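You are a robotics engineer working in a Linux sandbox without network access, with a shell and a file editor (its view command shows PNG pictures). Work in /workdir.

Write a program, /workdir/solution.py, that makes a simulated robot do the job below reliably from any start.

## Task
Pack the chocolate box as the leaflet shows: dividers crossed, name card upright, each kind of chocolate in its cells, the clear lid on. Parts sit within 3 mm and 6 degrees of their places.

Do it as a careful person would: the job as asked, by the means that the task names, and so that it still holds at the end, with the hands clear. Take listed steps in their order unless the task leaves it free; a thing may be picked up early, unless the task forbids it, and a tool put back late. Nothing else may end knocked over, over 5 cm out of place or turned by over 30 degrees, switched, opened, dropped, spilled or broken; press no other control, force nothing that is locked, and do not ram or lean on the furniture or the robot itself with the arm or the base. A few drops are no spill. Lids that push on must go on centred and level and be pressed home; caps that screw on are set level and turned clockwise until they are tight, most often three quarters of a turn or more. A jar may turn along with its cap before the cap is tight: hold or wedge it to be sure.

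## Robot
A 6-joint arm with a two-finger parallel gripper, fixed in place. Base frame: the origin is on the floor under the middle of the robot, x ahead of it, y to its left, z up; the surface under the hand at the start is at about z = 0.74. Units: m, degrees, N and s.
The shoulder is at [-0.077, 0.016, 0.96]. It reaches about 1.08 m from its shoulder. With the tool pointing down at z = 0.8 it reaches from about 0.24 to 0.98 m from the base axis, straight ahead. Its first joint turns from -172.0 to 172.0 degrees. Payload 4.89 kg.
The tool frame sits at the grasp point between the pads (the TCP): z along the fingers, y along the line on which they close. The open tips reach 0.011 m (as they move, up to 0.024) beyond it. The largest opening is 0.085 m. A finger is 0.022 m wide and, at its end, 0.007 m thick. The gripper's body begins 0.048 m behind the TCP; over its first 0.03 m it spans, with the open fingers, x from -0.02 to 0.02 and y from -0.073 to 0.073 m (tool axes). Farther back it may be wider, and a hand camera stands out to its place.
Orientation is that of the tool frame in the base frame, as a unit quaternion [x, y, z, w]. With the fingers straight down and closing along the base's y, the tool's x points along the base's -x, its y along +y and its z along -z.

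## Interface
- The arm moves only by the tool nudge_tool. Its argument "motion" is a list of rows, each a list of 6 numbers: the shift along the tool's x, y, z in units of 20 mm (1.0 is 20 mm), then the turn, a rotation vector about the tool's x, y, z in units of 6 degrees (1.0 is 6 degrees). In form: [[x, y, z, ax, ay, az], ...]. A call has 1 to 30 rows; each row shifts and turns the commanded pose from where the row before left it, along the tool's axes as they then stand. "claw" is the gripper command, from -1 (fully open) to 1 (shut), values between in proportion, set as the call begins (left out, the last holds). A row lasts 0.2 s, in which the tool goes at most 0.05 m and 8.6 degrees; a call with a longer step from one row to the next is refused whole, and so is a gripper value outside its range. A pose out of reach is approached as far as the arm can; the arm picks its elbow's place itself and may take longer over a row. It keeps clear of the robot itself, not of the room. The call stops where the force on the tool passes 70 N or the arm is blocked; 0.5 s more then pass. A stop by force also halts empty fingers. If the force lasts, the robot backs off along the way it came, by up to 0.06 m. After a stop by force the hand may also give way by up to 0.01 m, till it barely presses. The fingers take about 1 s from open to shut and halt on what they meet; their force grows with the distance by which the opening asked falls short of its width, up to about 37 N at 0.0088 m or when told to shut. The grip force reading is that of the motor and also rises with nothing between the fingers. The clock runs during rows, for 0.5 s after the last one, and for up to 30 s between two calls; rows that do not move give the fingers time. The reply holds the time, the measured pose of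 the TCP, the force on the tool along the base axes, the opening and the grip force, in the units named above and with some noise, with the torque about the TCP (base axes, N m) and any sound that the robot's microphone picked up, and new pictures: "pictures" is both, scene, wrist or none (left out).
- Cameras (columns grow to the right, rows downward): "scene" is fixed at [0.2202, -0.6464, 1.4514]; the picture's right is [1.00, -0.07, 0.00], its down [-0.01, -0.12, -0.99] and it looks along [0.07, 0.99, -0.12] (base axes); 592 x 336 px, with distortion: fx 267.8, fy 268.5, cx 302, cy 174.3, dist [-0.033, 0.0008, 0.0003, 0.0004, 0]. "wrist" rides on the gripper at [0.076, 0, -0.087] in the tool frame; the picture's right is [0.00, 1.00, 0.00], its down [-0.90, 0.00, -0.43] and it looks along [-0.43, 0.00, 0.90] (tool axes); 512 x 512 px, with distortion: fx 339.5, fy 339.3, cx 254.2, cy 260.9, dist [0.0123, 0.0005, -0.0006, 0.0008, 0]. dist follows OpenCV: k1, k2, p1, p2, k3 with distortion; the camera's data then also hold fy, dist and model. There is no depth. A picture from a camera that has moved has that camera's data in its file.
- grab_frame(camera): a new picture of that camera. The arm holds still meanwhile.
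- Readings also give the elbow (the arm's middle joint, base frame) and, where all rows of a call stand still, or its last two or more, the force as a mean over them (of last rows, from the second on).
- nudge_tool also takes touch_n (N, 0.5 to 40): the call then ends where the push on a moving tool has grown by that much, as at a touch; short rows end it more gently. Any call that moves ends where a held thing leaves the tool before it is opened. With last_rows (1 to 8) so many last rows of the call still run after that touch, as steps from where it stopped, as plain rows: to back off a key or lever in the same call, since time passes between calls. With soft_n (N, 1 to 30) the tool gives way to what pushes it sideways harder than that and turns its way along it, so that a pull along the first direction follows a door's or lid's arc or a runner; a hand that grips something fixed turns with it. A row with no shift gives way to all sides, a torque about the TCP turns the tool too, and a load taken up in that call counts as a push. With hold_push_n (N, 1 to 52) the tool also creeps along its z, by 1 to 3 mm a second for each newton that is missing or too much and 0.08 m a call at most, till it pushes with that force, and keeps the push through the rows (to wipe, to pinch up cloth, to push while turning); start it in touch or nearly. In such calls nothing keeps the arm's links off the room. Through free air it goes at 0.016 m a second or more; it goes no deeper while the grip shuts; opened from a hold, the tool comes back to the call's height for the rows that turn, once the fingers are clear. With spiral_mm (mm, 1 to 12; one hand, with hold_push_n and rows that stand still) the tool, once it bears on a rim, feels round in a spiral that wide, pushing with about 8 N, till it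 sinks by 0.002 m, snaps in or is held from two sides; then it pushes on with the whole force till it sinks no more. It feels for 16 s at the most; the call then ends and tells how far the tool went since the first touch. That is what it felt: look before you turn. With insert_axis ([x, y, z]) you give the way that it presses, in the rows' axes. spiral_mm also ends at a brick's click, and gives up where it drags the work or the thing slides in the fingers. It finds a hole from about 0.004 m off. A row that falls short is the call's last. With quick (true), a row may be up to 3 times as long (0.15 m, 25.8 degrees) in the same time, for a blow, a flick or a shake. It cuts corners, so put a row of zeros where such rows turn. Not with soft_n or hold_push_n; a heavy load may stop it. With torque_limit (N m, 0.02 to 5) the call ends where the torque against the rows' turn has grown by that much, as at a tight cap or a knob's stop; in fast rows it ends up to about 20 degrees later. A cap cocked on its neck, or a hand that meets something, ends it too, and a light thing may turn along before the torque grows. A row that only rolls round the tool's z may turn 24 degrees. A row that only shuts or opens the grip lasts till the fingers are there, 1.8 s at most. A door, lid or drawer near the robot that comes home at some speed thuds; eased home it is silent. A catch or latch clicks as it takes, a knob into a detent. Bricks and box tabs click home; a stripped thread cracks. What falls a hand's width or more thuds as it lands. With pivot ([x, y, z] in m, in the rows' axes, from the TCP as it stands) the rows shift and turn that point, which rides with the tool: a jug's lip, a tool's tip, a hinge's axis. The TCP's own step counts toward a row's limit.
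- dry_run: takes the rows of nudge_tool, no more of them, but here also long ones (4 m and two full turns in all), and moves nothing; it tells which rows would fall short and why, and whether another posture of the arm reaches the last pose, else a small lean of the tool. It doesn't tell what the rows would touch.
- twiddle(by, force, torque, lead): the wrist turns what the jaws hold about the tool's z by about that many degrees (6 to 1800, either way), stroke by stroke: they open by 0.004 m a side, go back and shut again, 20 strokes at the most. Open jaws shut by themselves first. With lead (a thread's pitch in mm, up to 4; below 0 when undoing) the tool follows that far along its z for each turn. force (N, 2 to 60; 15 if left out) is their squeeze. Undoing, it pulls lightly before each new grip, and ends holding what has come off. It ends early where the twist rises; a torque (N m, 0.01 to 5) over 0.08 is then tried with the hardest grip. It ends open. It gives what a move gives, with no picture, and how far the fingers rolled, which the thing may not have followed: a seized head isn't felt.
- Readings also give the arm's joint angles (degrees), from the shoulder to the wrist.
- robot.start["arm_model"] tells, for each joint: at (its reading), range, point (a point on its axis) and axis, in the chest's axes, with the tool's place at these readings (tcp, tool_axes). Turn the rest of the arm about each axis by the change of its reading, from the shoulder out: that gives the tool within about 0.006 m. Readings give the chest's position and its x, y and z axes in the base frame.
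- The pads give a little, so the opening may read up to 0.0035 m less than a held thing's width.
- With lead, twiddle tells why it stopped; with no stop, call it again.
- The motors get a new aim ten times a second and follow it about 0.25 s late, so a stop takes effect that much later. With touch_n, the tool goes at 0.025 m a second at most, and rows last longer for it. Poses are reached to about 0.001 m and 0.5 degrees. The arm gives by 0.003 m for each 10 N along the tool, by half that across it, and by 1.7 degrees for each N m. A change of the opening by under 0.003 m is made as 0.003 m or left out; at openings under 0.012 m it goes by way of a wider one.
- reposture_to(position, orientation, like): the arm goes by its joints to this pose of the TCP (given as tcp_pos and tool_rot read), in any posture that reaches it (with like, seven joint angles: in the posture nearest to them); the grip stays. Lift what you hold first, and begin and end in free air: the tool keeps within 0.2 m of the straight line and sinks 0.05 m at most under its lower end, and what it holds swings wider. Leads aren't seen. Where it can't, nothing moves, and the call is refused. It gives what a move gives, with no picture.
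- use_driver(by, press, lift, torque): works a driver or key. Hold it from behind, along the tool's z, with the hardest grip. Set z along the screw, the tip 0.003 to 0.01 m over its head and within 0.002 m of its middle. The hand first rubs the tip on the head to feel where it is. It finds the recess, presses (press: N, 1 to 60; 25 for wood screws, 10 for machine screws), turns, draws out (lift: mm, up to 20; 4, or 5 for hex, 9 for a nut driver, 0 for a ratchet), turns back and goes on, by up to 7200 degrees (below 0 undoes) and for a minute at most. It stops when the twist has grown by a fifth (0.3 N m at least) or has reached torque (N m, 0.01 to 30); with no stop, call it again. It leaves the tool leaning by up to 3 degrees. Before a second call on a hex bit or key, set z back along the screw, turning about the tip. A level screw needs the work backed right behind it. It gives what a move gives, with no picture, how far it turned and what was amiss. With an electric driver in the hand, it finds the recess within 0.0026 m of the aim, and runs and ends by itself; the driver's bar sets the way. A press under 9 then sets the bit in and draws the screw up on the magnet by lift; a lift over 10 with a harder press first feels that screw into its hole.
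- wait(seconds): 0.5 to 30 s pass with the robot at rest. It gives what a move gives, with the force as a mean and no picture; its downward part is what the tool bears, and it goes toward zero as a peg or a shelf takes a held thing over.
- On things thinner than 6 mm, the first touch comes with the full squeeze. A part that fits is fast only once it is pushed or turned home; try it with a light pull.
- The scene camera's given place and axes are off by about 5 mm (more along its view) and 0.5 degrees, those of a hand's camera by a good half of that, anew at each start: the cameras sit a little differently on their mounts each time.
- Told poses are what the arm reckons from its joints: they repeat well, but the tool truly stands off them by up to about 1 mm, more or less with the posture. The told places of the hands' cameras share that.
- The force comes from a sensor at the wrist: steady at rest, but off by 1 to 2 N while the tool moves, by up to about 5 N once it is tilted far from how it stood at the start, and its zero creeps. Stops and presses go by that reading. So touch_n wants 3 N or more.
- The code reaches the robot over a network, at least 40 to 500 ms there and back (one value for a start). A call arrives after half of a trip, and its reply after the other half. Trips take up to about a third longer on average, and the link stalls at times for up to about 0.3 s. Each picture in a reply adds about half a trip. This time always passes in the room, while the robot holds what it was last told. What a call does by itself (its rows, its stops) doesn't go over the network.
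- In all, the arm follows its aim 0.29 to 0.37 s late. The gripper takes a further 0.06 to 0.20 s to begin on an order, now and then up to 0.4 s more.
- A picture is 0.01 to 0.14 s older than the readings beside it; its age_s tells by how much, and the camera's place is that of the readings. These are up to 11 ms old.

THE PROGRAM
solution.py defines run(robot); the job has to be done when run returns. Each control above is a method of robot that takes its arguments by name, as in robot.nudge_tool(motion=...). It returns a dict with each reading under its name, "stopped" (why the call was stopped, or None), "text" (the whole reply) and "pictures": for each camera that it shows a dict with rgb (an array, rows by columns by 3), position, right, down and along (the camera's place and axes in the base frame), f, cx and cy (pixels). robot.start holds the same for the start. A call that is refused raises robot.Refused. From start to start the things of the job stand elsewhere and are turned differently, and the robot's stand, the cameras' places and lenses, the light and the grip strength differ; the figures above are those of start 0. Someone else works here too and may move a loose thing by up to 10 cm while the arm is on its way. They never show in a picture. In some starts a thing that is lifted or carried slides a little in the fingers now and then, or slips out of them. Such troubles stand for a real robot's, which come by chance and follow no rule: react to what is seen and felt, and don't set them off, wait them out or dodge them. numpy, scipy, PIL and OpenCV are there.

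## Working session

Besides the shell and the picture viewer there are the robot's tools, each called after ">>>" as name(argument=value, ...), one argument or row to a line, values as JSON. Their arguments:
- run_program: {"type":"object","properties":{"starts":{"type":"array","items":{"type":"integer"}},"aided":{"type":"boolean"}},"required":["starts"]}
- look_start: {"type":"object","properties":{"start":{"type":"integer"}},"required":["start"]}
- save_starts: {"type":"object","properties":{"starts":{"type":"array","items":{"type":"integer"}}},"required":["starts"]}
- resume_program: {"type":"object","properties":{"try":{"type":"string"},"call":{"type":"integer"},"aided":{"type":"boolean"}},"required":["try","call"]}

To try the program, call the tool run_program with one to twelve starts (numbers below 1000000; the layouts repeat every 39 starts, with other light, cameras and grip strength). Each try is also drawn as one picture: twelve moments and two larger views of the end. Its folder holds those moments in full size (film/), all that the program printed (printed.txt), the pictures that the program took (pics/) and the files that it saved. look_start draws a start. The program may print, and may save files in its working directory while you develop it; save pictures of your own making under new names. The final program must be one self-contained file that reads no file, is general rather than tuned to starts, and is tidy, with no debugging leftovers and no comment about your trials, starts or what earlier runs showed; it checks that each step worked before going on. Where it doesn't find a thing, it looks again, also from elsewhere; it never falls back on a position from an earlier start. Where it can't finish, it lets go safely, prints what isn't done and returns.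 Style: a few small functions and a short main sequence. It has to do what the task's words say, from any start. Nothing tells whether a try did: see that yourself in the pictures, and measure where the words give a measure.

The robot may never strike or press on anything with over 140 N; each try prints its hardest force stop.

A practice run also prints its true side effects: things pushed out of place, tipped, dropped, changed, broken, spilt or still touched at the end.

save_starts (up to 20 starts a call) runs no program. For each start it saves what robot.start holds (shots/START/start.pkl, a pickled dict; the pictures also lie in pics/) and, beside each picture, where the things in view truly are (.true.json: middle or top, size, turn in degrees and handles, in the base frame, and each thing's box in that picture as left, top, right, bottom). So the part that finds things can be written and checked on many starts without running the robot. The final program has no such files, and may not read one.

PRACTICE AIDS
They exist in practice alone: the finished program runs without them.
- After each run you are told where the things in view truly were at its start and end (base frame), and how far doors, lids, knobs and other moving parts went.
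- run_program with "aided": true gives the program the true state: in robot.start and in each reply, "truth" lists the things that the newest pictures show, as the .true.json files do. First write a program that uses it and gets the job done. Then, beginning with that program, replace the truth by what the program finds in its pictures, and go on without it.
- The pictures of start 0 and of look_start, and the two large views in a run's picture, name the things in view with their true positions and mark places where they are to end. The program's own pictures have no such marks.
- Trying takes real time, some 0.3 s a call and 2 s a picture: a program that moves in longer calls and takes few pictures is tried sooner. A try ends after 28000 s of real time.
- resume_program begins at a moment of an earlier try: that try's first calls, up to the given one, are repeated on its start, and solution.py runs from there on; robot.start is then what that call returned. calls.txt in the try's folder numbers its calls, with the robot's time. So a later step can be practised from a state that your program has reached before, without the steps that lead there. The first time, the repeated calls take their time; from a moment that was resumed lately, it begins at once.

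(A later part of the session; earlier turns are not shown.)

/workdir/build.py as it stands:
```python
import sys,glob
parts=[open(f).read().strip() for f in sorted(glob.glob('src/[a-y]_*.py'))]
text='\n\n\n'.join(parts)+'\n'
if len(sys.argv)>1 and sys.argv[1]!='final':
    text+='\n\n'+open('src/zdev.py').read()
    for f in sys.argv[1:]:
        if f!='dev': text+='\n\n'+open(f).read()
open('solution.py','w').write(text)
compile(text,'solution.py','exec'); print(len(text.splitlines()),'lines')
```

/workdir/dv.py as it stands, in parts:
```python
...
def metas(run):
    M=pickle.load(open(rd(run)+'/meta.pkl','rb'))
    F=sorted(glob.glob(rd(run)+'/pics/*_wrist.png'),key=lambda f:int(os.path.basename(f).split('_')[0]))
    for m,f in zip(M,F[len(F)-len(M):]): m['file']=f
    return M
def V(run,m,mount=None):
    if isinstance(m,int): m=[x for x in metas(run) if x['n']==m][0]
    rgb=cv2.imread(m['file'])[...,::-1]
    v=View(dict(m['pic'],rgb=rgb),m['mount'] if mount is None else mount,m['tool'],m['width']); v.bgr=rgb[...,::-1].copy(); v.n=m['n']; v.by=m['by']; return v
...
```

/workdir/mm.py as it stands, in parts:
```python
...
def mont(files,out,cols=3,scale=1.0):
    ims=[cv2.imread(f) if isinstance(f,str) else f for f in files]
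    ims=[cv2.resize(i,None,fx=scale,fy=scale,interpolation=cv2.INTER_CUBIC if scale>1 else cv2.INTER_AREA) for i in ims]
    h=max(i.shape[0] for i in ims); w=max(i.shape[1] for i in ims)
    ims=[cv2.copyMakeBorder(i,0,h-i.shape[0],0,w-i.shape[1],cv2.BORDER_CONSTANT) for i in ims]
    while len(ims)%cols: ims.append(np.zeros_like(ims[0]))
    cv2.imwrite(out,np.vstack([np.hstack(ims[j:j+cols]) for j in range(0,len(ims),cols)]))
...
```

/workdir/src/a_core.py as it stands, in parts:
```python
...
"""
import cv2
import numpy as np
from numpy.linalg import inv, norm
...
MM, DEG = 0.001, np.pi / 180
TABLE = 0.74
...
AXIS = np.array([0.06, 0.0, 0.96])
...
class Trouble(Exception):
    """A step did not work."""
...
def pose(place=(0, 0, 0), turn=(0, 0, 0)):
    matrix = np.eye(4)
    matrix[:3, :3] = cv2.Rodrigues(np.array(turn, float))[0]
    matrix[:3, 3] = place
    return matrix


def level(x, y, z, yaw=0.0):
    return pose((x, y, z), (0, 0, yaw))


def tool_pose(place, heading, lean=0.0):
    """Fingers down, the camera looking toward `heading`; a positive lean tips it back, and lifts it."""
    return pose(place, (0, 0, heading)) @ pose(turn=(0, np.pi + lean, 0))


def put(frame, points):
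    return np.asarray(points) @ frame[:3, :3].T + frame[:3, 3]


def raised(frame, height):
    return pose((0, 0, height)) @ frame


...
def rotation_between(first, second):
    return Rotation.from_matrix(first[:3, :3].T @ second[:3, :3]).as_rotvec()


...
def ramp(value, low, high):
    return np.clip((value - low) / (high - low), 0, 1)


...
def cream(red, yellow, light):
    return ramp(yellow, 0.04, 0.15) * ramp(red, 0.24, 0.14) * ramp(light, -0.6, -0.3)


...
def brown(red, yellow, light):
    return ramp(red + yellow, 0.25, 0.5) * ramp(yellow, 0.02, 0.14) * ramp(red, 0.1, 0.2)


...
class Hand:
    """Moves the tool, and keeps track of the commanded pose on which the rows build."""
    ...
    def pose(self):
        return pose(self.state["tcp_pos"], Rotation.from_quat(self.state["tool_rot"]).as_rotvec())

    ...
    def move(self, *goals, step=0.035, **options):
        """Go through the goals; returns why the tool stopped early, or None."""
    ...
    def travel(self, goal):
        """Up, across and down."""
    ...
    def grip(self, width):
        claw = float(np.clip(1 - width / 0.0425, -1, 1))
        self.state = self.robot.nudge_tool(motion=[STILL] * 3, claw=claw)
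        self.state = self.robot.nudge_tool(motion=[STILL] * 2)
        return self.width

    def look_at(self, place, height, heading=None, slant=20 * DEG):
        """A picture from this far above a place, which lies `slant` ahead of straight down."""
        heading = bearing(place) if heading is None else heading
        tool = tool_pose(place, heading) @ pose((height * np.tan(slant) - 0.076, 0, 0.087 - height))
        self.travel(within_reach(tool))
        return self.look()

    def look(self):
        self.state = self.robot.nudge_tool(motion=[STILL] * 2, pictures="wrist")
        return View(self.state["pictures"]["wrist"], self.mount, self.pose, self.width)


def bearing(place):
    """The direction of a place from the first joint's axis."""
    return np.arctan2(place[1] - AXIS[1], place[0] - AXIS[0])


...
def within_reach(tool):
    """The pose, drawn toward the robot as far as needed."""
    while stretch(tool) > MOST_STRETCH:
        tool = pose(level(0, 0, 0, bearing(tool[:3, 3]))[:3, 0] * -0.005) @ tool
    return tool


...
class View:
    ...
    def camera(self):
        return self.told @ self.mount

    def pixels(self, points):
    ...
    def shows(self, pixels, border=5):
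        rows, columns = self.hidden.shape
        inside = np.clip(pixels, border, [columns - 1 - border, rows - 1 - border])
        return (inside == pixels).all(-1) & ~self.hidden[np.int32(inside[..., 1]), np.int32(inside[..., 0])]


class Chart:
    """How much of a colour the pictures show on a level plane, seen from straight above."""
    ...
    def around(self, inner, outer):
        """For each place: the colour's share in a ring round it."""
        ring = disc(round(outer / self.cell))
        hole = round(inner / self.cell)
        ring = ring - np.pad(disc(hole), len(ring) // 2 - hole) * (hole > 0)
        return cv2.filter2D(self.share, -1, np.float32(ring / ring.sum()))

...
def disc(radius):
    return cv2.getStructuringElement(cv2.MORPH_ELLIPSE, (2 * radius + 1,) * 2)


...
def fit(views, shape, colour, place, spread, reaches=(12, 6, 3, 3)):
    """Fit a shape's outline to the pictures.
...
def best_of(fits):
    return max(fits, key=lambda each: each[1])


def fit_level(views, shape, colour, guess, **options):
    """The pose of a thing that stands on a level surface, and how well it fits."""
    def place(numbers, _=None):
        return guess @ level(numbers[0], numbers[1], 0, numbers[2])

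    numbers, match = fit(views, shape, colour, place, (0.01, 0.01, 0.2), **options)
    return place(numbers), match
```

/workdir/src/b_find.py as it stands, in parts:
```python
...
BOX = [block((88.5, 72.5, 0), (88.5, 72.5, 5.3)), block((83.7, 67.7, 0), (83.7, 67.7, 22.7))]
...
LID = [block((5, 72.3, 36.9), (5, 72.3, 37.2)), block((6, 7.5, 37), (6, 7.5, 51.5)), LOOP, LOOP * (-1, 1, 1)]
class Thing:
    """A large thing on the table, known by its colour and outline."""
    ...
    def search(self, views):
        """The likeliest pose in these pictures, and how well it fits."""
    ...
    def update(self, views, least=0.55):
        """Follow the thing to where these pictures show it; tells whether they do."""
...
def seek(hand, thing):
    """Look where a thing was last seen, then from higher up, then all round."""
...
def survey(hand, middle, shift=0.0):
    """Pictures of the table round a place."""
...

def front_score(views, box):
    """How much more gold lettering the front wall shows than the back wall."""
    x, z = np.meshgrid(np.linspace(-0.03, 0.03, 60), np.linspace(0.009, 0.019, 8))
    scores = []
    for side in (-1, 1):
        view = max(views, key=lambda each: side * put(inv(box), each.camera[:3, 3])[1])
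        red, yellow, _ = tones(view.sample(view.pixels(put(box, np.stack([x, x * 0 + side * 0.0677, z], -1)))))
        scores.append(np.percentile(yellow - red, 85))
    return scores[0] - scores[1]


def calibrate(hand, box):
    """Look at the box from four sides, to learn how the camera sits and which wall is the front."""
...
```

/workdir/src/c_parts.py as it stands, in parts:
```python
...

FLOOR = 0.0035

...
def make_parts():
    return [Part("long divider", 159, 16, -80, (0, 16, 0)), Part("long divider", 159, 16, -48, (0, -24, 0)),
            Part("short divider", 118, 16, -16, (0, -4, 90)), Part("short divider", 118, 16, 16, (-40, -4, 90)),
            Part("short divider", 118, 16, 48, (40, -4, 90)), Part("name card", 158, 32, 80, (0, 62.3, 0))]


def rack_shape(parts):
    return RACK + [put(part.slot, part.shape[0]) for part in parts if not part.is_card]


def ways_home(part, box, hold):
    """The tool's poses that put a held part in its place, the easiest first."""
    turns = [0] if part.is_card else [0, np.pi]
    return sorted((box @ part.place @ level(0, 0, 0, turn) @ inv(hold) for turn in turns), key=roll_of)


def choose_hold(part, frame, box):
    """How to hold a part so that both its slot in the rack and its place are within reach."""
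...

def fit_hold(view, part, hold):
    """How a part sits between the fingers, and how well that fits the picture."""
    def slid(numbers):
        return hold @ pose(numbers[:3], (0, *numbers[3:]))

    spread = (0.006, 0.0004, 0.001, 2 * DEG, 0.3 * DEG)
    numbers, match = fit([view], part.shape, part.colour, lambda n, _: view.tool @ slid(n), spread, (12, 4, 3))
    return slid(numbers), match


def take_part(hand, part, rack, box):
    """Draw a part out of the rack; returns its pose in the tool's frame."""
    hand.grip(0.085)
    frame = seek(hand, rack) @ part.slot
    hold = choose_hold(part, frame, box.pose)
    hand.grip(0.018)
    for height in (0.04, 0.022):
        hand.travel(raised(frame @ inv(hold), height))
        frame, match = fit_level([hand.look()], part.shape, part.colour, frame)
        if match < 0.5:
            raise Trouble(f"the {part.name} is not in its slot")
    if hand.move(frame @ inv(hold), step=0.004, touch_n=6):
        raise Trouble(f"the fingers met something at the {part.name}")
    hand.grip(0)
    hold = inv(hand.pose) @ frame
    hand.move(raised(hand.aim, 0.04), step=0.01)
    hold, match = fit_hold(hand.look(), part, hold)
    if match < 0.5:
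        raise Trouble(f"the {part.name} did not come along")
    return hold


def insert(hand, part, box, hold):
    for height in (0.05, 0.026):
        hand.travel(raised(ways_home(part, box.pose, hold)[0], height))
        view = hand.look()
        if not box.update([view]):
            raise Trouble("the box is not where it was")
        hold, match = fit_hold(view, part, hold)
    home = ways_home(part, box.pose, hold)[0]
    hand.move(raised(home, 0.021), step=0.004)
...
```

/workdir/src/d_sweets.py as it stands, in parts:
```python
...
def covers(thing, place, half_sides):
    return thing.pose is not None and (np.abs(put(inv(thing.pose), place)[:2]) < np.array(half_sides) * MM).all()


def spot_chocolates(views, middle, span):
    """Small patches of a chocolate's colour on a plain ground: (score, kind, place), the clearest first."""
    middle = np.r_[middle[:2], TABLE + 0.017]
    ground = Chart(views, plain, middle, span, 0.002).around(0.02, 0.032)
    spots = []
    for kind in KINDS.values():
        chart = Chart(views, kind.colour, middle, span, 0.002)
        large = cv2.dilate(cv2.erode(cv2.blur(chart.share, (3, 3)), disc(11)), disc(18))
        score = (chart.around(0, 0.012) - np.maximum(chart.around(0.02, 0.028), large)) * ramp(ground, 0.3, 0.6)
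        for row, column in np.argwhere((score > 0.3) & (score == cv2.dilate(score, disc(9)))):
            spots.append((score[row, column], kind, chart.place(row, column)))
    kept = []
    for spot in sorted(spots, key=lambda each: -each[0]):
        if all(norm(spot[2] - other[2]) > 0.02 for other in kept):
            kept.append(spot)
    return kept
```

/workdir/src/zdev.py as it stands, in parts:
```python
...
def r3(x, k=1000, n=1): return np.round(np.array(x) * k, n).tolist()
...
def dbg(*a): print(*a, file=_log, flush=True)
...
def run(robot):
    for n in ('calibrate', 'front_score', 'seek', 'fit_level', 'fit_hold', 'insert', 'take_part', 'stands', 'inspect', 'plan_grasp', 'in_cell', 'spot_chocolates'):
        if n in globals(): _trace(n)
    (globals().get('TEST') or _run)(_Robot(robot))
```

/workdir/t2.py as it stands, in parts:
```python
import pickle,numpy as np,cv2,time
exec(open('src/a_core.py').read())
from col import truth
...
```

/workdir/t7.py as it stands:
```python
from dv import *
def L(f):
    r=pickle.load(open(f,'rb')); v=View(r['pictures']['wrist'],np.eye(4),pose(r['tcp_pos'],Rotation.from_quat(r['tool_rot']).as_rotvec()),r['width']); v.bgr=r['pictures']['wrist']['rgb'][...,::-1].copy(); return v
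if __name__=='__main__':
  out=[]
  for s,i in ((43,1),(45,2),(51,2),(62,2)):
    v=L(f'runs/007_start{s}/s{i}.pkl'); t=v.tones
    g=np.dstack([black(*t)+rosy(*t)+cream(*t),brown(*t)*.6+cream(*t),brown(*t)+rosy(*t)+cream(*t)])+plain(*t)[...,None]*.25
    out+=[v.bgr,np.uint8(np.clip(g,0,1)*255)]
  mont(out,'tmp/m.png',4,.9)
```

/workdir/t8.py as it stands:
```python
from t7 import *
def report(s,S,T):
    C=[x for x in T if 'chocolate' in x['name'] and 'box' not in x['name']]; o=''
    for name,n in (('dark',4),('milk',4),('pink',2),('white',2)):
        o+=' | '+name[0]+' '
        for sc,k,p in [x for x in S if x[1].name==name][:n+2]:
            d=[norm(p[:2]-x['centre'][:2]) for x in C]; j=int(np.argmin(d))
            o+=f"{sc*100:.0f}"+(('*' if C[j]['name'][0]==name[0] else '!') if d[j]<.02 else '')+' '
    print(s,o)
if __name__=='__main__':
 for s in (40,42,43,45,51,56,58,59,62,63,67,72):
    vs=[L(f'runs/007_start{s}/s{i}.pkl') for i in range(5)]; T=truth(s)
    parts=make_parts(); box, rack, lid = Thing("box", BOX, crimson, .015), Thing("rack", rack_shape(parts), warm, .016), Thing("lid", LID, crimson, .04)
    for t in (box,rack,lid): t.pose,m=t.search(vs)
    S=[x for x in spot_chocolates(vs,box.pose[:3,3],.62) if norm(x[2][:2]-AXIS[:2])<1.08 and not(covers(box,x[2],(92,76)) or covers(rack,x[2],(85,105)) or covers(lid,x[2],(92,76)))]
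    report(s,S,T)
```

View /workdir/tmp/m.png

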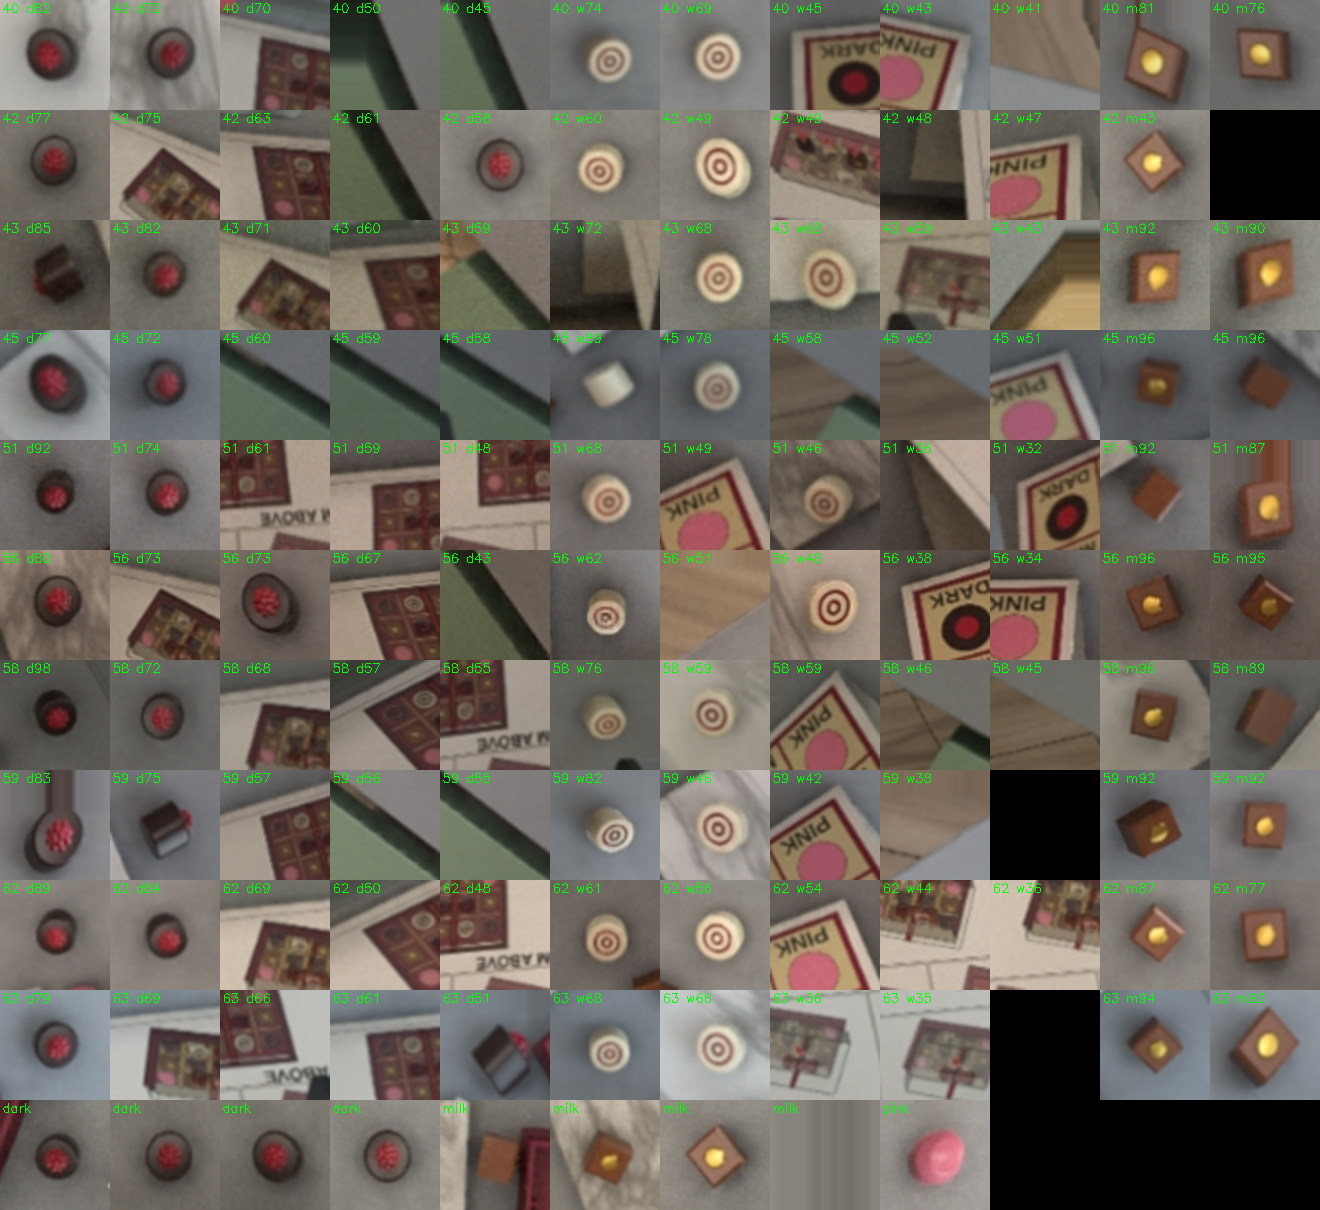

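```bash
cd /workdir && python - <<'EOF'
s=open('src/d_sweets.py').read()
s=s.replace('''    ground = Chart(views, plain, middle, span, 0.002).around(0.02, 0.032)
''','''    chart = Chart(views, plain, middle, span, 0.002)
    large = cv2.dilate(cv2.erode(1 - cv2.blur(chart.share, (5, 5)), disc(10)), disc(14))
    ground = ramp(chart.around(0.02, 0.032), 0.25, 0.55) * (1 - large)
''')
s=s.replace('''        large = cv2.dilate(cv2.erode(cv2.blur(chart.share, (3, 3)), disc(11)), disc(18))
        score = (chart.around(0, 0.012) - np.maximum(chart.around(0.02, 0.028), large)) * ramp(ground, 0.3, 0.6)
''','''        score = (chart.around(0, 0.012) - 1.5 * chart.around(0.021, 0.028)) * ground
''')
s=s.replace("(score > 0.3)","(score > 0.2)")
open('src/d_sweets.py','w').write(s)
s=open('src/a_core.py').read()
s=s.replace("ramp(red + yellow, 0.25, 0.5) * ramp(yellow, 0.02, 0.14) * ramp(red, 0.1, 0.2)","ramp(red + yellow, 0.17, 0.4) * ramp(yellow, 0.0, 0.09) * ramp(red, 0.08, 0.18)")
s=s.replace("ramp(yellow, 0.04, 0.15) * ramp(red, 0.24, 0.14) * ramp(light, -0.6, -0.3)","ramp(yellow, 0.05, 0.14) * ramp(red, 0.34, 0.2) * ramp(light - red, -0.45, -0.1)")
open('src/a_core.py','w').write(s)
s=open('src/b_find.py').read()
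s=s.replace('''def front_score(''','''def tall_things(views):
    """Points that stand well above the table, from features that two pictures share."""
    sift, features, points = cv2.SIFT_create(contrastThreshold=0.02), [], [np.empty((0, 3))]
    for view in views:
        marks, codes = sift.detectAndCompute(np.uint8(np.clip(view.colour.mean(2) * 120, 0, 255)), np.uint8(~view.hidden))
        if len(marks) > 1:
            features.append((view.camera[:3, 3], view.rays([mark.pt for mark in marks]), codes))
    for (eye, rays, codes), (other_eye, other_rays, other_codes) in combinations(features, 2):
        for best, second in cv2.BFMatcher().knnMatch(codes, other_codes, k=2):
            if best.distance < 0.75 * second.distance:
                pair = np.c_[rays[best.queryIdx], -other_rays[best.trainIdx]]
                depths = np.linalg.lstsq(pair, other_eye - eye, rcond=None)[0]
                if norm(pair @ depths + eye - other_eye) < 0.002 and depths.min() > 0.1:
                    points.append([eye + pair[:, 0] * depths[0]])
    points = np.vstack(points)
    points = points[points[:, 2] > TABLE + 0.045]
    return points[cKDTree(points).query_ball_point(points, 0.03, return_length=True) > 3]


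def front_score(''')
open('src/b_find.py','w').write(s)
s=open('src/a_core.py').read()
s=s.replace("import cv2\n","from itertools import combinations\n\nimport cv2\n")
open('src/a_core.py','w').write(s)
EOF
python t8.py; cat > t10.py <<'EOF'
from dv import *
out=[]
for run in ('009_start78','009_start79','009_start98','008_start82','008_start92'):
    vs=[V(run,m) for m in metas(run) if m['by']=='survey']; t=time.time(); pts=tall_things(vs); print(len(pts),round(time.time()-t,1),pts[:,2].max())
    mid=np.mean([v.camera[:3,3] for v in vs],0); mid[:2]*=1.25; mid[2]=.745
    st=np.arange(-.55,.55,.002); G=mid+np.stack(np.meshgrid(st,st,[0]),-1)[:,:,0]; tot=0; cnt=0
    for v in vs:
        px=np.float32(v.pixels(G)); r=G-v.camera[:3,3]; w=(v.shows(px)*(r[...,2]/norm(r,axis=2))**20)[...,None]; tot=tot+w*cv2.remap(v.bgr,px[...,0],px[...,1],1); cnt=cnt+w
    im=np.uint8(tot/np.maximum(cnt,1e-15))
    for p in pts: cv2.circle(im,tuple(np.int32((p[:2]-mid[:2]+.55)/.002)),2,(255-int(min(255,(p[2]-.78)*1100)),255,0),-1)
    out.append(im)
mont(out,'tmp/m.png',3,1)
EOF
python t10.py
```

```text
40  | d 97* 90* 82* 72* 45 38  | m 93* 93* 92* 92* 23 21  | p 93 91*  | w 87 85 
42  | d 91* 84* 76* 58* 38 25  | m 96* 73* 50*  | p 100 100* 28 21  | w 82 65 31 
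43  | d 94* 84* 83* 82* 54 44  | m 99* 97* 92* 86* 61 44  | p 99* 92  | w 87 86 35 
45  | d 96* 85* 77* 72* 46 45  | m 95* 93* 92* 91*  | p 97* 92  | w 91 91 59 46 
51  | d 94* 92* 90* 73* 25 23  | m 91* 89* 88* 86*  | p 92 84*  | w 92 71 
56  | d 93* 87* 77* 73* 30 21  | m 99* 92* 92* 89*  | p 100 96*  | w 71 59 
58  | d 97* 97* 95* 72* 32 25  | m 96* 93* 92 91*  | p 98* 96*  | w 94 79 40 40 
59  | d 94* 86* 82* 74* 23  | m 91* 88* 80* 79*  | p 96 96*  | w 81 69 21 
62  | d 97* 97* 88* 84*  | m 94 92* 90* 89*  | p 93* 91*  | w 88 71 27 22 
63  | d 93* 80* 78* 43* 25 21  | m 95* 93* 91* 88* 36  | p 99 98* 38  | w 88 87 
67  | d 91* 90* 81* 77* 35  | m 96* 93* 87* 86* 27 27  | p 99* 96  | w 97 96 37 
72  | d 97* 79* 78* 74* 24  | m 92* 90* 88* 85*  | p 98* 95  | w 90 84 
49 0.6 0.8803771148514289
39 0.5 0.8756815302738328
16 0.5 0.8795248239274458
53 0.7 0.8888773164642747
45 0.5 0.8657725366685132
```

View /workdir/tmp/m.png

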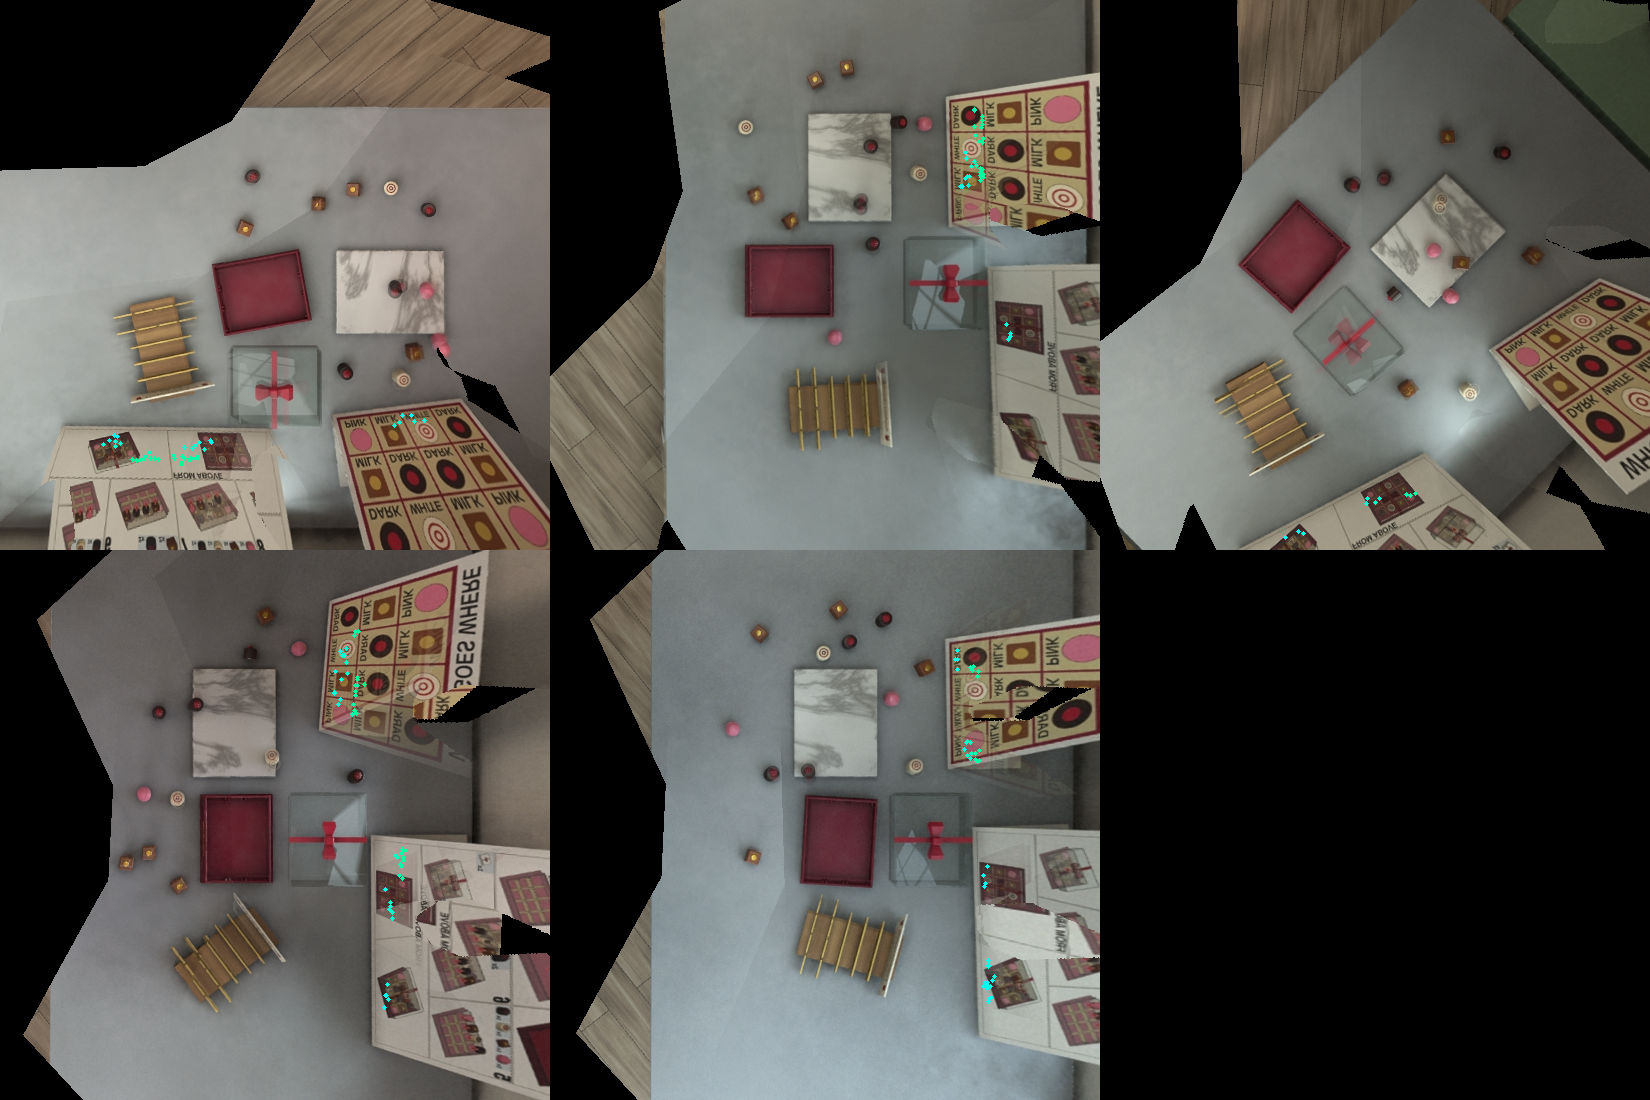

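```bash
cd /workdir && python - <<'EOF'
s=open('src/b_find.py').read()
a=s.index('def tall_things('); b=s.index('def front_score(')
s=s[:a]+s[b:]
open('src/b_find.py','w').write(s)
s=open('src/a_core.py').read()
s=s.replace("from itertools import combinations\n\n","")
a=s.index('    def look_at('); b=s.index('    def look(self)')
s=s[:a]+'''    def look_at(self, place, distance, heading=None, slant=20 * DEG):
        """A picture with a place this far below the camera and `slant` ahead of it, leaning if it is far."""
        heading = bearing(place) if heading is None else heading
        back = pose((distance * np.tan(slant) - 0.076, 0, 0.087 - distance))
        options = [tool_pose(place, heading, lean * DEG) @ back for lean in (0, -8, -16, -24)]
        self.travel(within_reach(next(filter(reachable, options), min(options, key=stretch))))
        return self.look()

'''+s[b:]
open('src/a_core.py','w').write(s)
s=open('src/c_parts.py').read()
s=s.replace("FLOOR = 0.0035","FLOOR = 0.005")
a=s.index('def fit_hold(')
s=s[:a]+'''def fit_hold(view, part, hold):
    """How a part sits between the fingers, and how well that fits the picture."""
    def slid(numbers):
        return hold @ level(numbers[0], numbers[1], 0, numbers[2])

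    spread = (0.006, 0.0005, 0.4 * DEG)
    numbers, match = fit([view], part.shape, part.colour, lambda n, _: view.tool @ slid(n), spread, (24, 4, 3))
    return slid(numbers), match


def fit_slot(view, part, frame):
    """Where a part stands in the rack, in whose slots it may lean."""
    def leaning(angle):
        turn = pose((0, 0, 0.008), (angle, 0, 0)) @ pose((0, 0, -0.008))
        return fit_level([view], [put(turn, part.shape[0])], part.colour, frame)

    return best_of(leaning(angle * DEG) for angle in (0, -4, 4, -8, 8))


def take_part(hand, part, rack, box):
    """Draw a part out of the rack; returns its pose in the tool's frame."""
    hand.grip(0.085)
    frame = seek(hand, rack) @ part.slot
    hold = choose_hold(part, frame, box.pose)
    hand.grip(0.018)
    for height in (0.04, 0.022):
        hand.travel(raised(frame @ inv(hold), height))
        frame, match = fit_slot(hand.look(), part, frame)
        if match < 0.5:
            raise Trouble(f"the {part.name} is not in its slot")
    if hand.move(frame @ inv(hold), step=0.004, touch_n=6):
        raise Trouble(f"the fingers met something at the {part.name}")
    hand.grip(0)
    hold[[0, 2], 3] = (inv(hand.pose) @ frame)[[0, 2], 3]
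    hand.move(raised(hand.aim, 0.03), step=0.01)
    return hold


def insert(hand, part, box, hold):
    for height in (0.05, 0.026):
        hand.travel(raised(ways_home(part, box.pose, hold)[0], height))
        view = hand.look()
        if not box.update([view]):
            raise Trouble("the box is not where it was")
        hold, match = fit_hold(view, part, hold)
    home = ways_home(part, box.pose, hold)[0]
    hand.move(raised(home, 0.02), step=0.004)
    hand.move(raised(home, -0.003), step=0.0015, touch_n=6)
    miss = hand.pose[:3, 3] - home[:3, 3]
    dbg('MISS', part.name, r3(miss), r3(rotation_between(home, hand.pose), 1 / DEG, 2), hand.state['contact_force'])
    hand.look()
    hand.grip(0.012)
    hand.move(raised(hand.aim, 0.04), step=0.01)
    return miss
'''
open('src/c_parts.py','w').write(s)
s=open('src/zdev.py').read()
s=s.replace("'fit_level', 'fit_hold'","'fit_slot', 'fit_hold'")
open('src/zdev.py','w').write(s)
EOF
cat > tmp/T.py <<'EOF'
def TEST(robot):
    hand = Hand(robot); parts = make_parts()
    box, rack, lid = Thing("box", BOX, crimson, .015), Thing("rack", rack_shape(parts), warm, .016), Thing("lid", LID, crimson, .04)
    seek(hand, box)
    for k in range(3):
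        try:
            calibrate(hand, box); break
        except Trouble as e:
            print(e); seek(hand, box)
    views = survey(hand, box.pose[:3,3])
    for t in (rack, lid):
        t.pose, m = t.search(views)
    S=[x for x in spot_chocolates(views,box.pose[:3,3],.62) if norm(x[2][:2]-AXIS[:2])<1.08 and not(covers(box,x[2],(92,76)) or covers(rack,x[2],(85,105)) or covers(lid,x[2],(92,76)))]
    rec=[]
    for name,n in (('dark',4),('milk',4),('pink',2),('white',2)):
        for sc,k,p in [x for x in S if x[1].name==name][:n]:
            a=hand.look_at(p,.16,bearing(p)-25*DEG,10*DEG); b=hand.look_at(p,.15,bearing(p)+25*DEG,33*DEG)
            rec.append((name,p,a.n,b.n))
    pickle.dump(rec,open('rec.pkl','wb')); out=[]
    for i, part in enumerate(parts):
        rack.shape = rack_shape(parts[i:])
        try:
            hold = take_part(hand, part, rack, box)
            out.append(r3(insert(hand, part, box, hold))[2])
        except Trouble as e:
            out.append(str(e)[:50])
    hand.grip(.085); seek(hand, box); print(out)
EOF
python build.py tmp/T.py
```

```text
777 lines
```

>>> run_program(
  starts=[81,82,84,90,97,137],
  aided=true,
)

```text
start 81: the program ran to its end; ended at 442 s after 219 calls; force stops 0; side effects: none; picture: runs/010_start81/film.png
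truly, at the start (base frame, m): chocolate box middle [0.406, 0.519, 0.751], turned -45.0 degrees; long divider middle [0.124, 0.587, 0.756], turned -51.0 degrees; long divider middle [0.149, 0.607, 0.756], turned -51.0 degrees; short divider middle [0.173, 0.628, 0.756], turned -51.0 degrees; short divider middle [0.198, 0.648, 0.756], turned -51.0 degrees; short divider middle [0.223, 0.668, 0.756], turned -51.0 degrees; name card middle [0.248, 0.688, 0.764], turned -51.0 degrees; dark chocolate middle [0.326, 0.606, 0.754], turned 139.0 degrees; dark chocolate middle [0.728, 0.379, 0.754], turned 130.0 degrees; dark chocolate middle [0.62, 0.513, 0.754], turned 103.0 degrees; dark chocolate middle [0.496, 0.185, 0.754], turned -15.0 degrees; milk chocolate middle [0.44, 0.408, 0.752], turned -72.0 degrees; milk chocolate middle [0.624, 0.301, 0.761], turned 0.0 degrees; milk chocolate middle [0.556, 0.136, 0.751], turned 61.0 degrees; milk chocolate middle [0.359, 0.225, 0.751], turned -16.0 degrees; pink chocolate middle [0.239, 0.455, 0.752], turned -13.0 degrees
truly, at the end (base frame, m): chocolate box middle [0.406, 0.519, 0.751], turned -45.0 degrees; long divider middle [0.417, 0.531, 0.753], turned 135.0 degrees; long divider middle [0.389, 0.502, 0.753], turned 135.0 degrees; short divider middle [0.403, 0.517, 0.753], turned -135.0 degrees; short divider middle [0.375, 0.545, 0.753], turned -135.0 degrees; short divider middle [0.432, 0.489, 0.753], turned -135.0 degrees; name card middle [0.449, 0.564, 0.761], turned -45.0 degrees; dark chocolate middle [0.326, 0.606, 0.754], turned 139.0 degrees; dark chocolate middle [0.728, 0.379, 0.754], turned 130.0 degrees; dark chocolate middle [0.62, 0.513, 0.754], turned 103.0 degrees; dark chocolate middle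 [0.496, 0.185, 0.754], turned -15.0 degrees; milk chocolate middle [0.44, 0.408, 0.752], turned -72.0 degrees; milk chocolate middle [0.624, 0.301, 0.761], turned 0.0 degrees; milk chocolate middle [0.556, 0.136, 0.751], turned 61.0 degrees; milk chocolate middle [0.359, 0.225, 0.751], turned -16.0 degrees; pink chocolate middle [0.239, 0.455, 0.752], turned -13.0 degrees
[-0.1, -0.1, -0.1, 0.0, -0.2, 0.1]

start 82: the program ran to its end; ended at 484 s after 218 calls; force stops 0; side effects: none; picture: runs/010_start82/film.png
truly, at the start (base frame, m): chocolate box middle [0.705, 0.031, 0.751], turned -90.0 degrees; long divider middle [0.622, 0.311, 0.756], turned -127.0 degrees; long divider middle [0.647, 0.291, 0.756], turned -127.0 degrees; short divider middle [0.673, 0.272, 0.756], turned -127.0 degrees; short divider middle [0.698, 0.253, 0.756], turned -127.0 degrees; short divider middle [0.724, 0.233, 0.756], turned -127.0 degrees; name card middle [0.749, 0.214, 0.764], turned -127.0 degrees; dark chocolate middle [0.94, -0.092, 0.754], turned -2.0 degrees; dark chocolate middle [0.732, -0.34, 0.753], turned 4.0 degrees; dark chocolate middle [0.548, -0.22, 0.754], turned -112.0 degrees; dark chocolate middle [0.618, -0.235, 0.764], turned 74.0 degrees; milk chocolate middle [0.53, 0.059, 0.751], turned 88.0 degrees; milk chocolate middle [0.589, 0.123, 0.751], turned 147.0 degrees; milk chocolate middle [0.486, 0.08, 0.751], turned 97.0 degrees; milk chocolate middle [0.761, -0.412, 0.751], turned 154.0 degrees; pink chocolate middle [0.52, -0.058, 0.752], turned 178.0 degrees
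truly, at the end (base frame, m): chocolate box middle [0.727, 0.052, 0.751], turned -90.0 degrees; long divider middle [0.743, 0.052, 0.753], turned 90.0 degrees; long divider middle [0.703, 0.052, 0.753], turned 90.0 degrees; short divider middle [0.724, 0.052, 0.753], turned 180.0 degrees; short divider middle [0.724, 0.092, 0.753], turned 180.0 degrees; short divider middle [0.723, 0.012, 0.753], turned 180.0 degrees; name card middle [0.75, 0.214, 0.764], turned -127.0 degrees; dark chocolate middle [0.94, -0.092, 0.754], turned -2.0 degrees; dark chocolate middle [0.732, -0.34, 0.753], turned 4.0 degrees; dark chocolate middle [0.548, -0.22, 0.754], turned -112.0 degrees; dark chocolate middle [0.618, -0.235, 0.764], turned 74.0 degrees; milk chocolate middle [0.53, 0.059, 0.751], turned 88.0 degrees; milk chocolate middle [0.589, 0.123, 0.751], turned 147.0 degrees; milk chocolate middle [0.486, 0.08, 0.751], turned 97.0 degrees; milk chocolate middle [0.761, -0.412, 0.751], turned 154.0 degrees; pink chocolate middle [0.52, -0.058, 0.752], turned 178.0 degrees
the pictures of the box disagree
[-0.1, -0.1, -0.2, 0.1, -0.1, 'the name card is not in its slot']

start 84: the program ran to its end; ended at 501 s after 232 calls; force stops 0; side effects: none; picture: runs/010_start84/film.png
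truly, at the start (base frame, m): chocolate box middle [0.328, 0.602, 0.751], turned 5.0 degrees; long divider middle [0.064, 0.592, 0.756], turned -16.0 degrees; long divider middle [0.073, 0.622, 0.756], turned -16.0 degrees; short divider middle [0.082, 0.653, 0.756], turned -16.0 degrees; short divider middle [0.091, 0.684, 0.756], turned -16.0 degrees; short divider middle [0.1, 0.714, 0.756], turned -16.0 degrees; name card middle [0.109, 0.745, 0.764], turned -16.0 degrees; dark chocolate middle [0.457, 0.459, 0.754], turned -46.0 degrees; dark chocolate middle [0.53, 0.543, 0.764], turned -23.0 degrees; dark chocolate middle [0.478, 0.356, 0.754], turned 100.0 degrees; milk chocolate middle [0.601, 0.746, 0.751], turned 47.0 degrees; milk chocolate middle [0.602, 0.607, 0.761], turned 28.0 degrees; milk chocolate middle [0.683, 0.611, 0.752], turned 138.0 degrees; milk chocolate middle [0.71, 0.699, 0.751], turned 115.0 degrees; pink chocolate middle [0.376, 0.465, 0.752], turned 104.0 degrees; pink chocolate middle [0.466, 0.484, 0.753], turned -7.0 degrees
truly, at the end (base frame, m): chocolate box middle [0.328, 0.602, 0.751], turned 5.0 degrees; long divider middle [0.328, 0.618, 0.753], turned -175.0 degrees; long divider middle [0.331, 0.578, 0.753], turned -175.0 degrees; short divider middle [0.329, 0.598, 0.753], turned -85.0 degrees; short divider middle [0.289, 0.594, 0.753], turned -85.0 degrees; short divider middle [0.37, 0.601, 0.753], turned -85.0 degrees; name card middle [0.324, 0.664, 0.761], turned 5.0 degrees; dark chocolate middle [0.457, 0.459, 0.754], turned -46.0 degrees; dark chocolate middle [0.53, 0.543, 0.764], turned -23.0 degrees; dark chocolate middle [0.478, 0.356, 0.754], turned 100.0 degrees; milk chocolate middle [0.601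, 0.746, 0.751], turned 47.0 degrees; milk chocolate middle [0.602, 0.607, 0.761], turned 28.0 degrees; milk chocolate middle [0.683, 0.611, 0.752], turned 138.0 degrees; milk chocolate middle [0.71, 0.699, 0.751], turned 115.0 degrees; pink chocolate middle [0.376, 0.465, 0.752], turned 104.0 degrees; pink chocolate middle [0.466, 0.484, 0.753], turned -7.0 degrees
[-0.3, 0.0, -0.1, -0.2, 0.0, 0.1]

start 90: the program ran to its end; ended at 456 s after 226 calls; force stops 0; side effects: none; picture: runs/010_start90/film.png
truly, at the start (base frame, m): chocolate box middle [0.314, 0.655, 0.751], turned 8.0 degrees; long divider middle [0.102, 0.515, 0.756], turned 28.0 degrees; long divider middle [0.087, 0.543, 0.756], turned 28.0 degrees; short divider middle [0.072, 0.571, 0.756], turned 28.0 degrees; short divider middle [0.057, 0.6, 0.756], turned 28.0 degrees; short divider middle [0.043, 0.628, 0.756], turned 28.0 degrees; name card middle [0.028, 0.656, 0.764], turned 28.0 degrees; dark chocolate middle [0.38, 0.533, 0.754], turned -52.0 degrees; dark chocolate middle [0.31, 0.48, 0.754], turned -140.0 degrees; dark chocolate middle [0.716, 0.578, 0.754], turned -92.0 degrees; milk chocolate middle [0.443, 0.759, 0.752], turned -74.0 degrees; milk chocolate middle [0.517, 0.514, 0.751], turned -127.0 degrees; milk chocolate middle [0.521, 0.775, 0.751], turned 48.0 degrees; milk chocolate middle [0.603, 0.384, 0.751], turned -61.0 degrees; pink chocolate middle [0.694, 0.518, 0.752], turned -68.0 degrees; white chocolate middle [0.472, 0.436, 0.75], turned 109.0 degrees
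truly, at the end (base frame, m): chocolate box middle [0.315, 0.655, 0.751], turned 8.0 degrees; long divider middle [0.313, 0.671, 0.753], turned 8.0 degrees; long divider middle [0.318, 0.631, 0.753], turned 8.0 degrees; short divider middle [0.316, 0.651, 0.753], turned 98.0 degrees; short divider middle [0.275, 0.645, 0.753], turned 98.0 degrees; short divider middle [0.355, 0.657, 0.753], turned 98.0 degrees; name card middle [0.306, 0.716, 0.761], turned 8.0 degrees; dark chocolate middle [0.522, 0.699, 0.764], turned 107.0 degrees; dark chocolate middle [0.38, 0.533, 0.754], turned -52.0 degrees; dark chocolate middle [0.31, 0.48, 0.754], turned -140.0 degrees; dark chocolate middle [0.716, 0.578, 0.754], turned -92.0 degrees; milk chocolate middle [0.443, 0.759, 0.752], turned -74.0 degrees; milk chocolate middle [0.517, 0.514, 0.751], turned -127.0 degrees; milk chocolate middle [0.521, 0.775, 0.751], turned 48.0 degrees; milk chocolate middle [0.603, 0.384, 0.751], turned -61.0 degrees; pink chocolate middle [0.694, 0.518, 0.752], turned -68.0 degrees
[-0.0, 0.0, -0.2, -0.2, 1.8, -0.0]

start 97: the program crashed; ended at 29 s after 12 calls; force stops 0; side effects: none; picture: runs/010_start97/film.png
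truly, at the start (base frame, m): chocolate box middle [0.375, 0.657, 0.751], turned 5.0 degrees; long divider middle [0.213, 0.459, 0.756], turned 23.0 degrees; long divider middle [0.201, 0.489, 0.756], turned 23.0 degrees; short divider middle [0.188, 0.518, 0.756], turned 23.0 degrees; short divider middle [0.176, 0.547, 0.756], turned 23.0 degrees; short divider middle [0.163, 0.577, 0.756], turned 23.0 degrees; name card middle [0.15, 0.606, 0.764], turned 23.0 degrees; dark chocolate middle [0.383, 0.447, 0.754], turned 118.0 degrees; dark chocolate middle [0.554, 0.795, 0.754], turned 60.0 degrees; dark chocolate middle [0.637, 0.801, 0.754], turned -129.0 degrees; milk chocolate middle [0.766, 0.639, 0.751], turned 11.0 degrees; milk chocolate middle [0.604, 0.544, 0.752], turned -167.0 degrees; milk chocolate middle [0.527, 0.688, 0.761], turned -46.0 degrees; milk chocolate middle [0.696, 0.805, 0.751], turned -122.0 degrees; pink chocolate middle [0.416, 0.508, 0.752], turned 77.0 degrees; pink chocolate middle [0.577, 0.485, 0.752], turned 23.0 degrees
truly, at the end (base frame, m): chocolate box middle [0.375, 0.657, 0.751], turned 5.0 degrees; long divider middle [0.213, 0.459, 0.756], turned 23.0 degrees; long divider middle [0.201, 0.489, 0.756], turned 23.0 degrees; short divider middle [0.188, 0.518, 0.756], turned 23.0 degrees; short divider middle [0.176, 0.547, 0.756], turned 23.0 degrees; short divider middle [0.163, 0.577, 0.756], turned 23.0 degrees; name card middle [0.15, 0.606, 0.764], turned 23.0 degrees; dark chocolate middle [0.492, 0.794, 0.754], turned 143.0 degrees; dark chocolate middle [0.383, 0.447, 0.754], turned 118.0 degrees; dark chocolate middle [0.554, 0.795, 0.754], turned 60.0 degrees; dark chocolate middle [0.637, 0.801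, 0.754], turned -129.0 degrees; milk chocolate middle [0.766, 0.639, 0.751], turned 11.0 degrees; milk chocolate middle [0.604, 0.544, 0.752], turned -167.0 degrees; milk chocolate middle [0.527, 0.688, 0.761], turned -46.0 degrees; milk chocolate middle [0.696, 0.805, 0.751], turned -122.0 degrees; pink chocolate middle [0.416, 0.508, 0.752], turned 77.0 degrees
Traceback (most recent call last):
  File "solution.py", line 748, in run
    (globals().get('TEST') or _run)(_Robot(robot))
    ~~~~~~~~~~~~~~~~~~~~~~~~~~~~~~~^^^^^^^^^^^^^^^
  File "solution.py", line 754, in TEST
    seek(hand, box)
    ~~~~^^^^^^^^^^^
  File "solution.py", line 739, in g
    try: out = f(*a, **k)
               ~^^^^^^^^^
  File "solution.py", line 514, in seek
    raise Trouble(f"the {thing.name} is not to be seen")
<run_path>.Trouble: the box is not to be seen

start 137: the program ran to its end; ended at 491 s after 225 calls; force stops 0; side effects: none; picture: runs/010_start137/film.png
truly, at the start (base frame, m): chocolate box middle [0.562, 0.244, 0.751], turned 132.0 degrees; long divider middle [0.472, 0.491, 0.756], turned -29.0 degrees; long divider middle [0.487, 0.519, 0.756], turned -29.0 degrees; short divider middle [0.503, 0.547, 0.756], turned -29.0 degrees; short divider middle [0.518, 0.576, 0.756], turned -29.0 degrees; short divider middle [0.534, 0.604, 0.756], turned -29.0 degrees; name card middle [0.549, 0.632, 0.764], turned -29.0 degrees; dark chocolate middle [0.975, 0.037, 0.754], turned 175.0 degrees; dark chocolate middle [0.759, 0.321, 0.753], turned -133.0 degrees; dark chocolate middle [0.743, 0.089, 0.754], turned -70.0 degrees; dark chocolate middle [0.676, 0.101, 0.754], turned 87.0 degrees; milk chocolate middle [0.786, 0.508, 0.751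], turned -38.0 degrees; milk chocolate middle [0.867, 0.007, 0.751], turned -95.0 degrees; milk chocolate middle [0.889, 0.258, 0.761], turned 96.0 degrees; milk chocolate middle [1.035, 0.243, 0.751], turned -137.0 degrees; pink chocolate middle [0.872, 0.324, 0.757], turned 75.0 degrees
truly, at the end (base frame, m): chocolate box middle [0.562, 0.244, 0.751], turned 132.0 degrees; long divider middle [0.55, 0.234, 0.753], turned -48.0 degrees; long divider middle [0.58, 0.26, 0.753], turned -48.0 degrees; short divider middle [0.565, 0.247, 0.753], turned 43.0 degrees; short divider middle [0.592, 0.218, 0.753], turned 43.0 degrees; short divider middle [0.537, 0.276, 0.753], turned 42.0 degrees; name card middle [0.517, 0.202, 0.761], turned 133.0 degrees; dark chocolate middle [0.975, 0.037, 0.754], turned 175.0 degrees; dark chocolate middle [0.759, 0.321, 0.753], turned -133.0 degrees; dark chocolate middle [0.743, 0.089, 0.754], turned -70.0 degrees; dark chocolate middle [0.676, 0.101, 0.754], turned 87.0 degrees; milk chocolate middle [0.786, 0.508, 0.751], turned -38.0 degrees; milk chocolate middle [0.889, 0.258, 0.761], turned 96.0 degrees; milk chocolate middle [1.035, 0.243, 0.751], turned -137.0 degrees; pink chocolate middle [0.872, 0.324, 0.757], turned 75.0 degrees; pink chocolate middle [0.837, 0.234, 0.762], turned 18.0 degrees
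[-0.4, -0.2, -0.2, -0.1, -0.0, -0.0]
```

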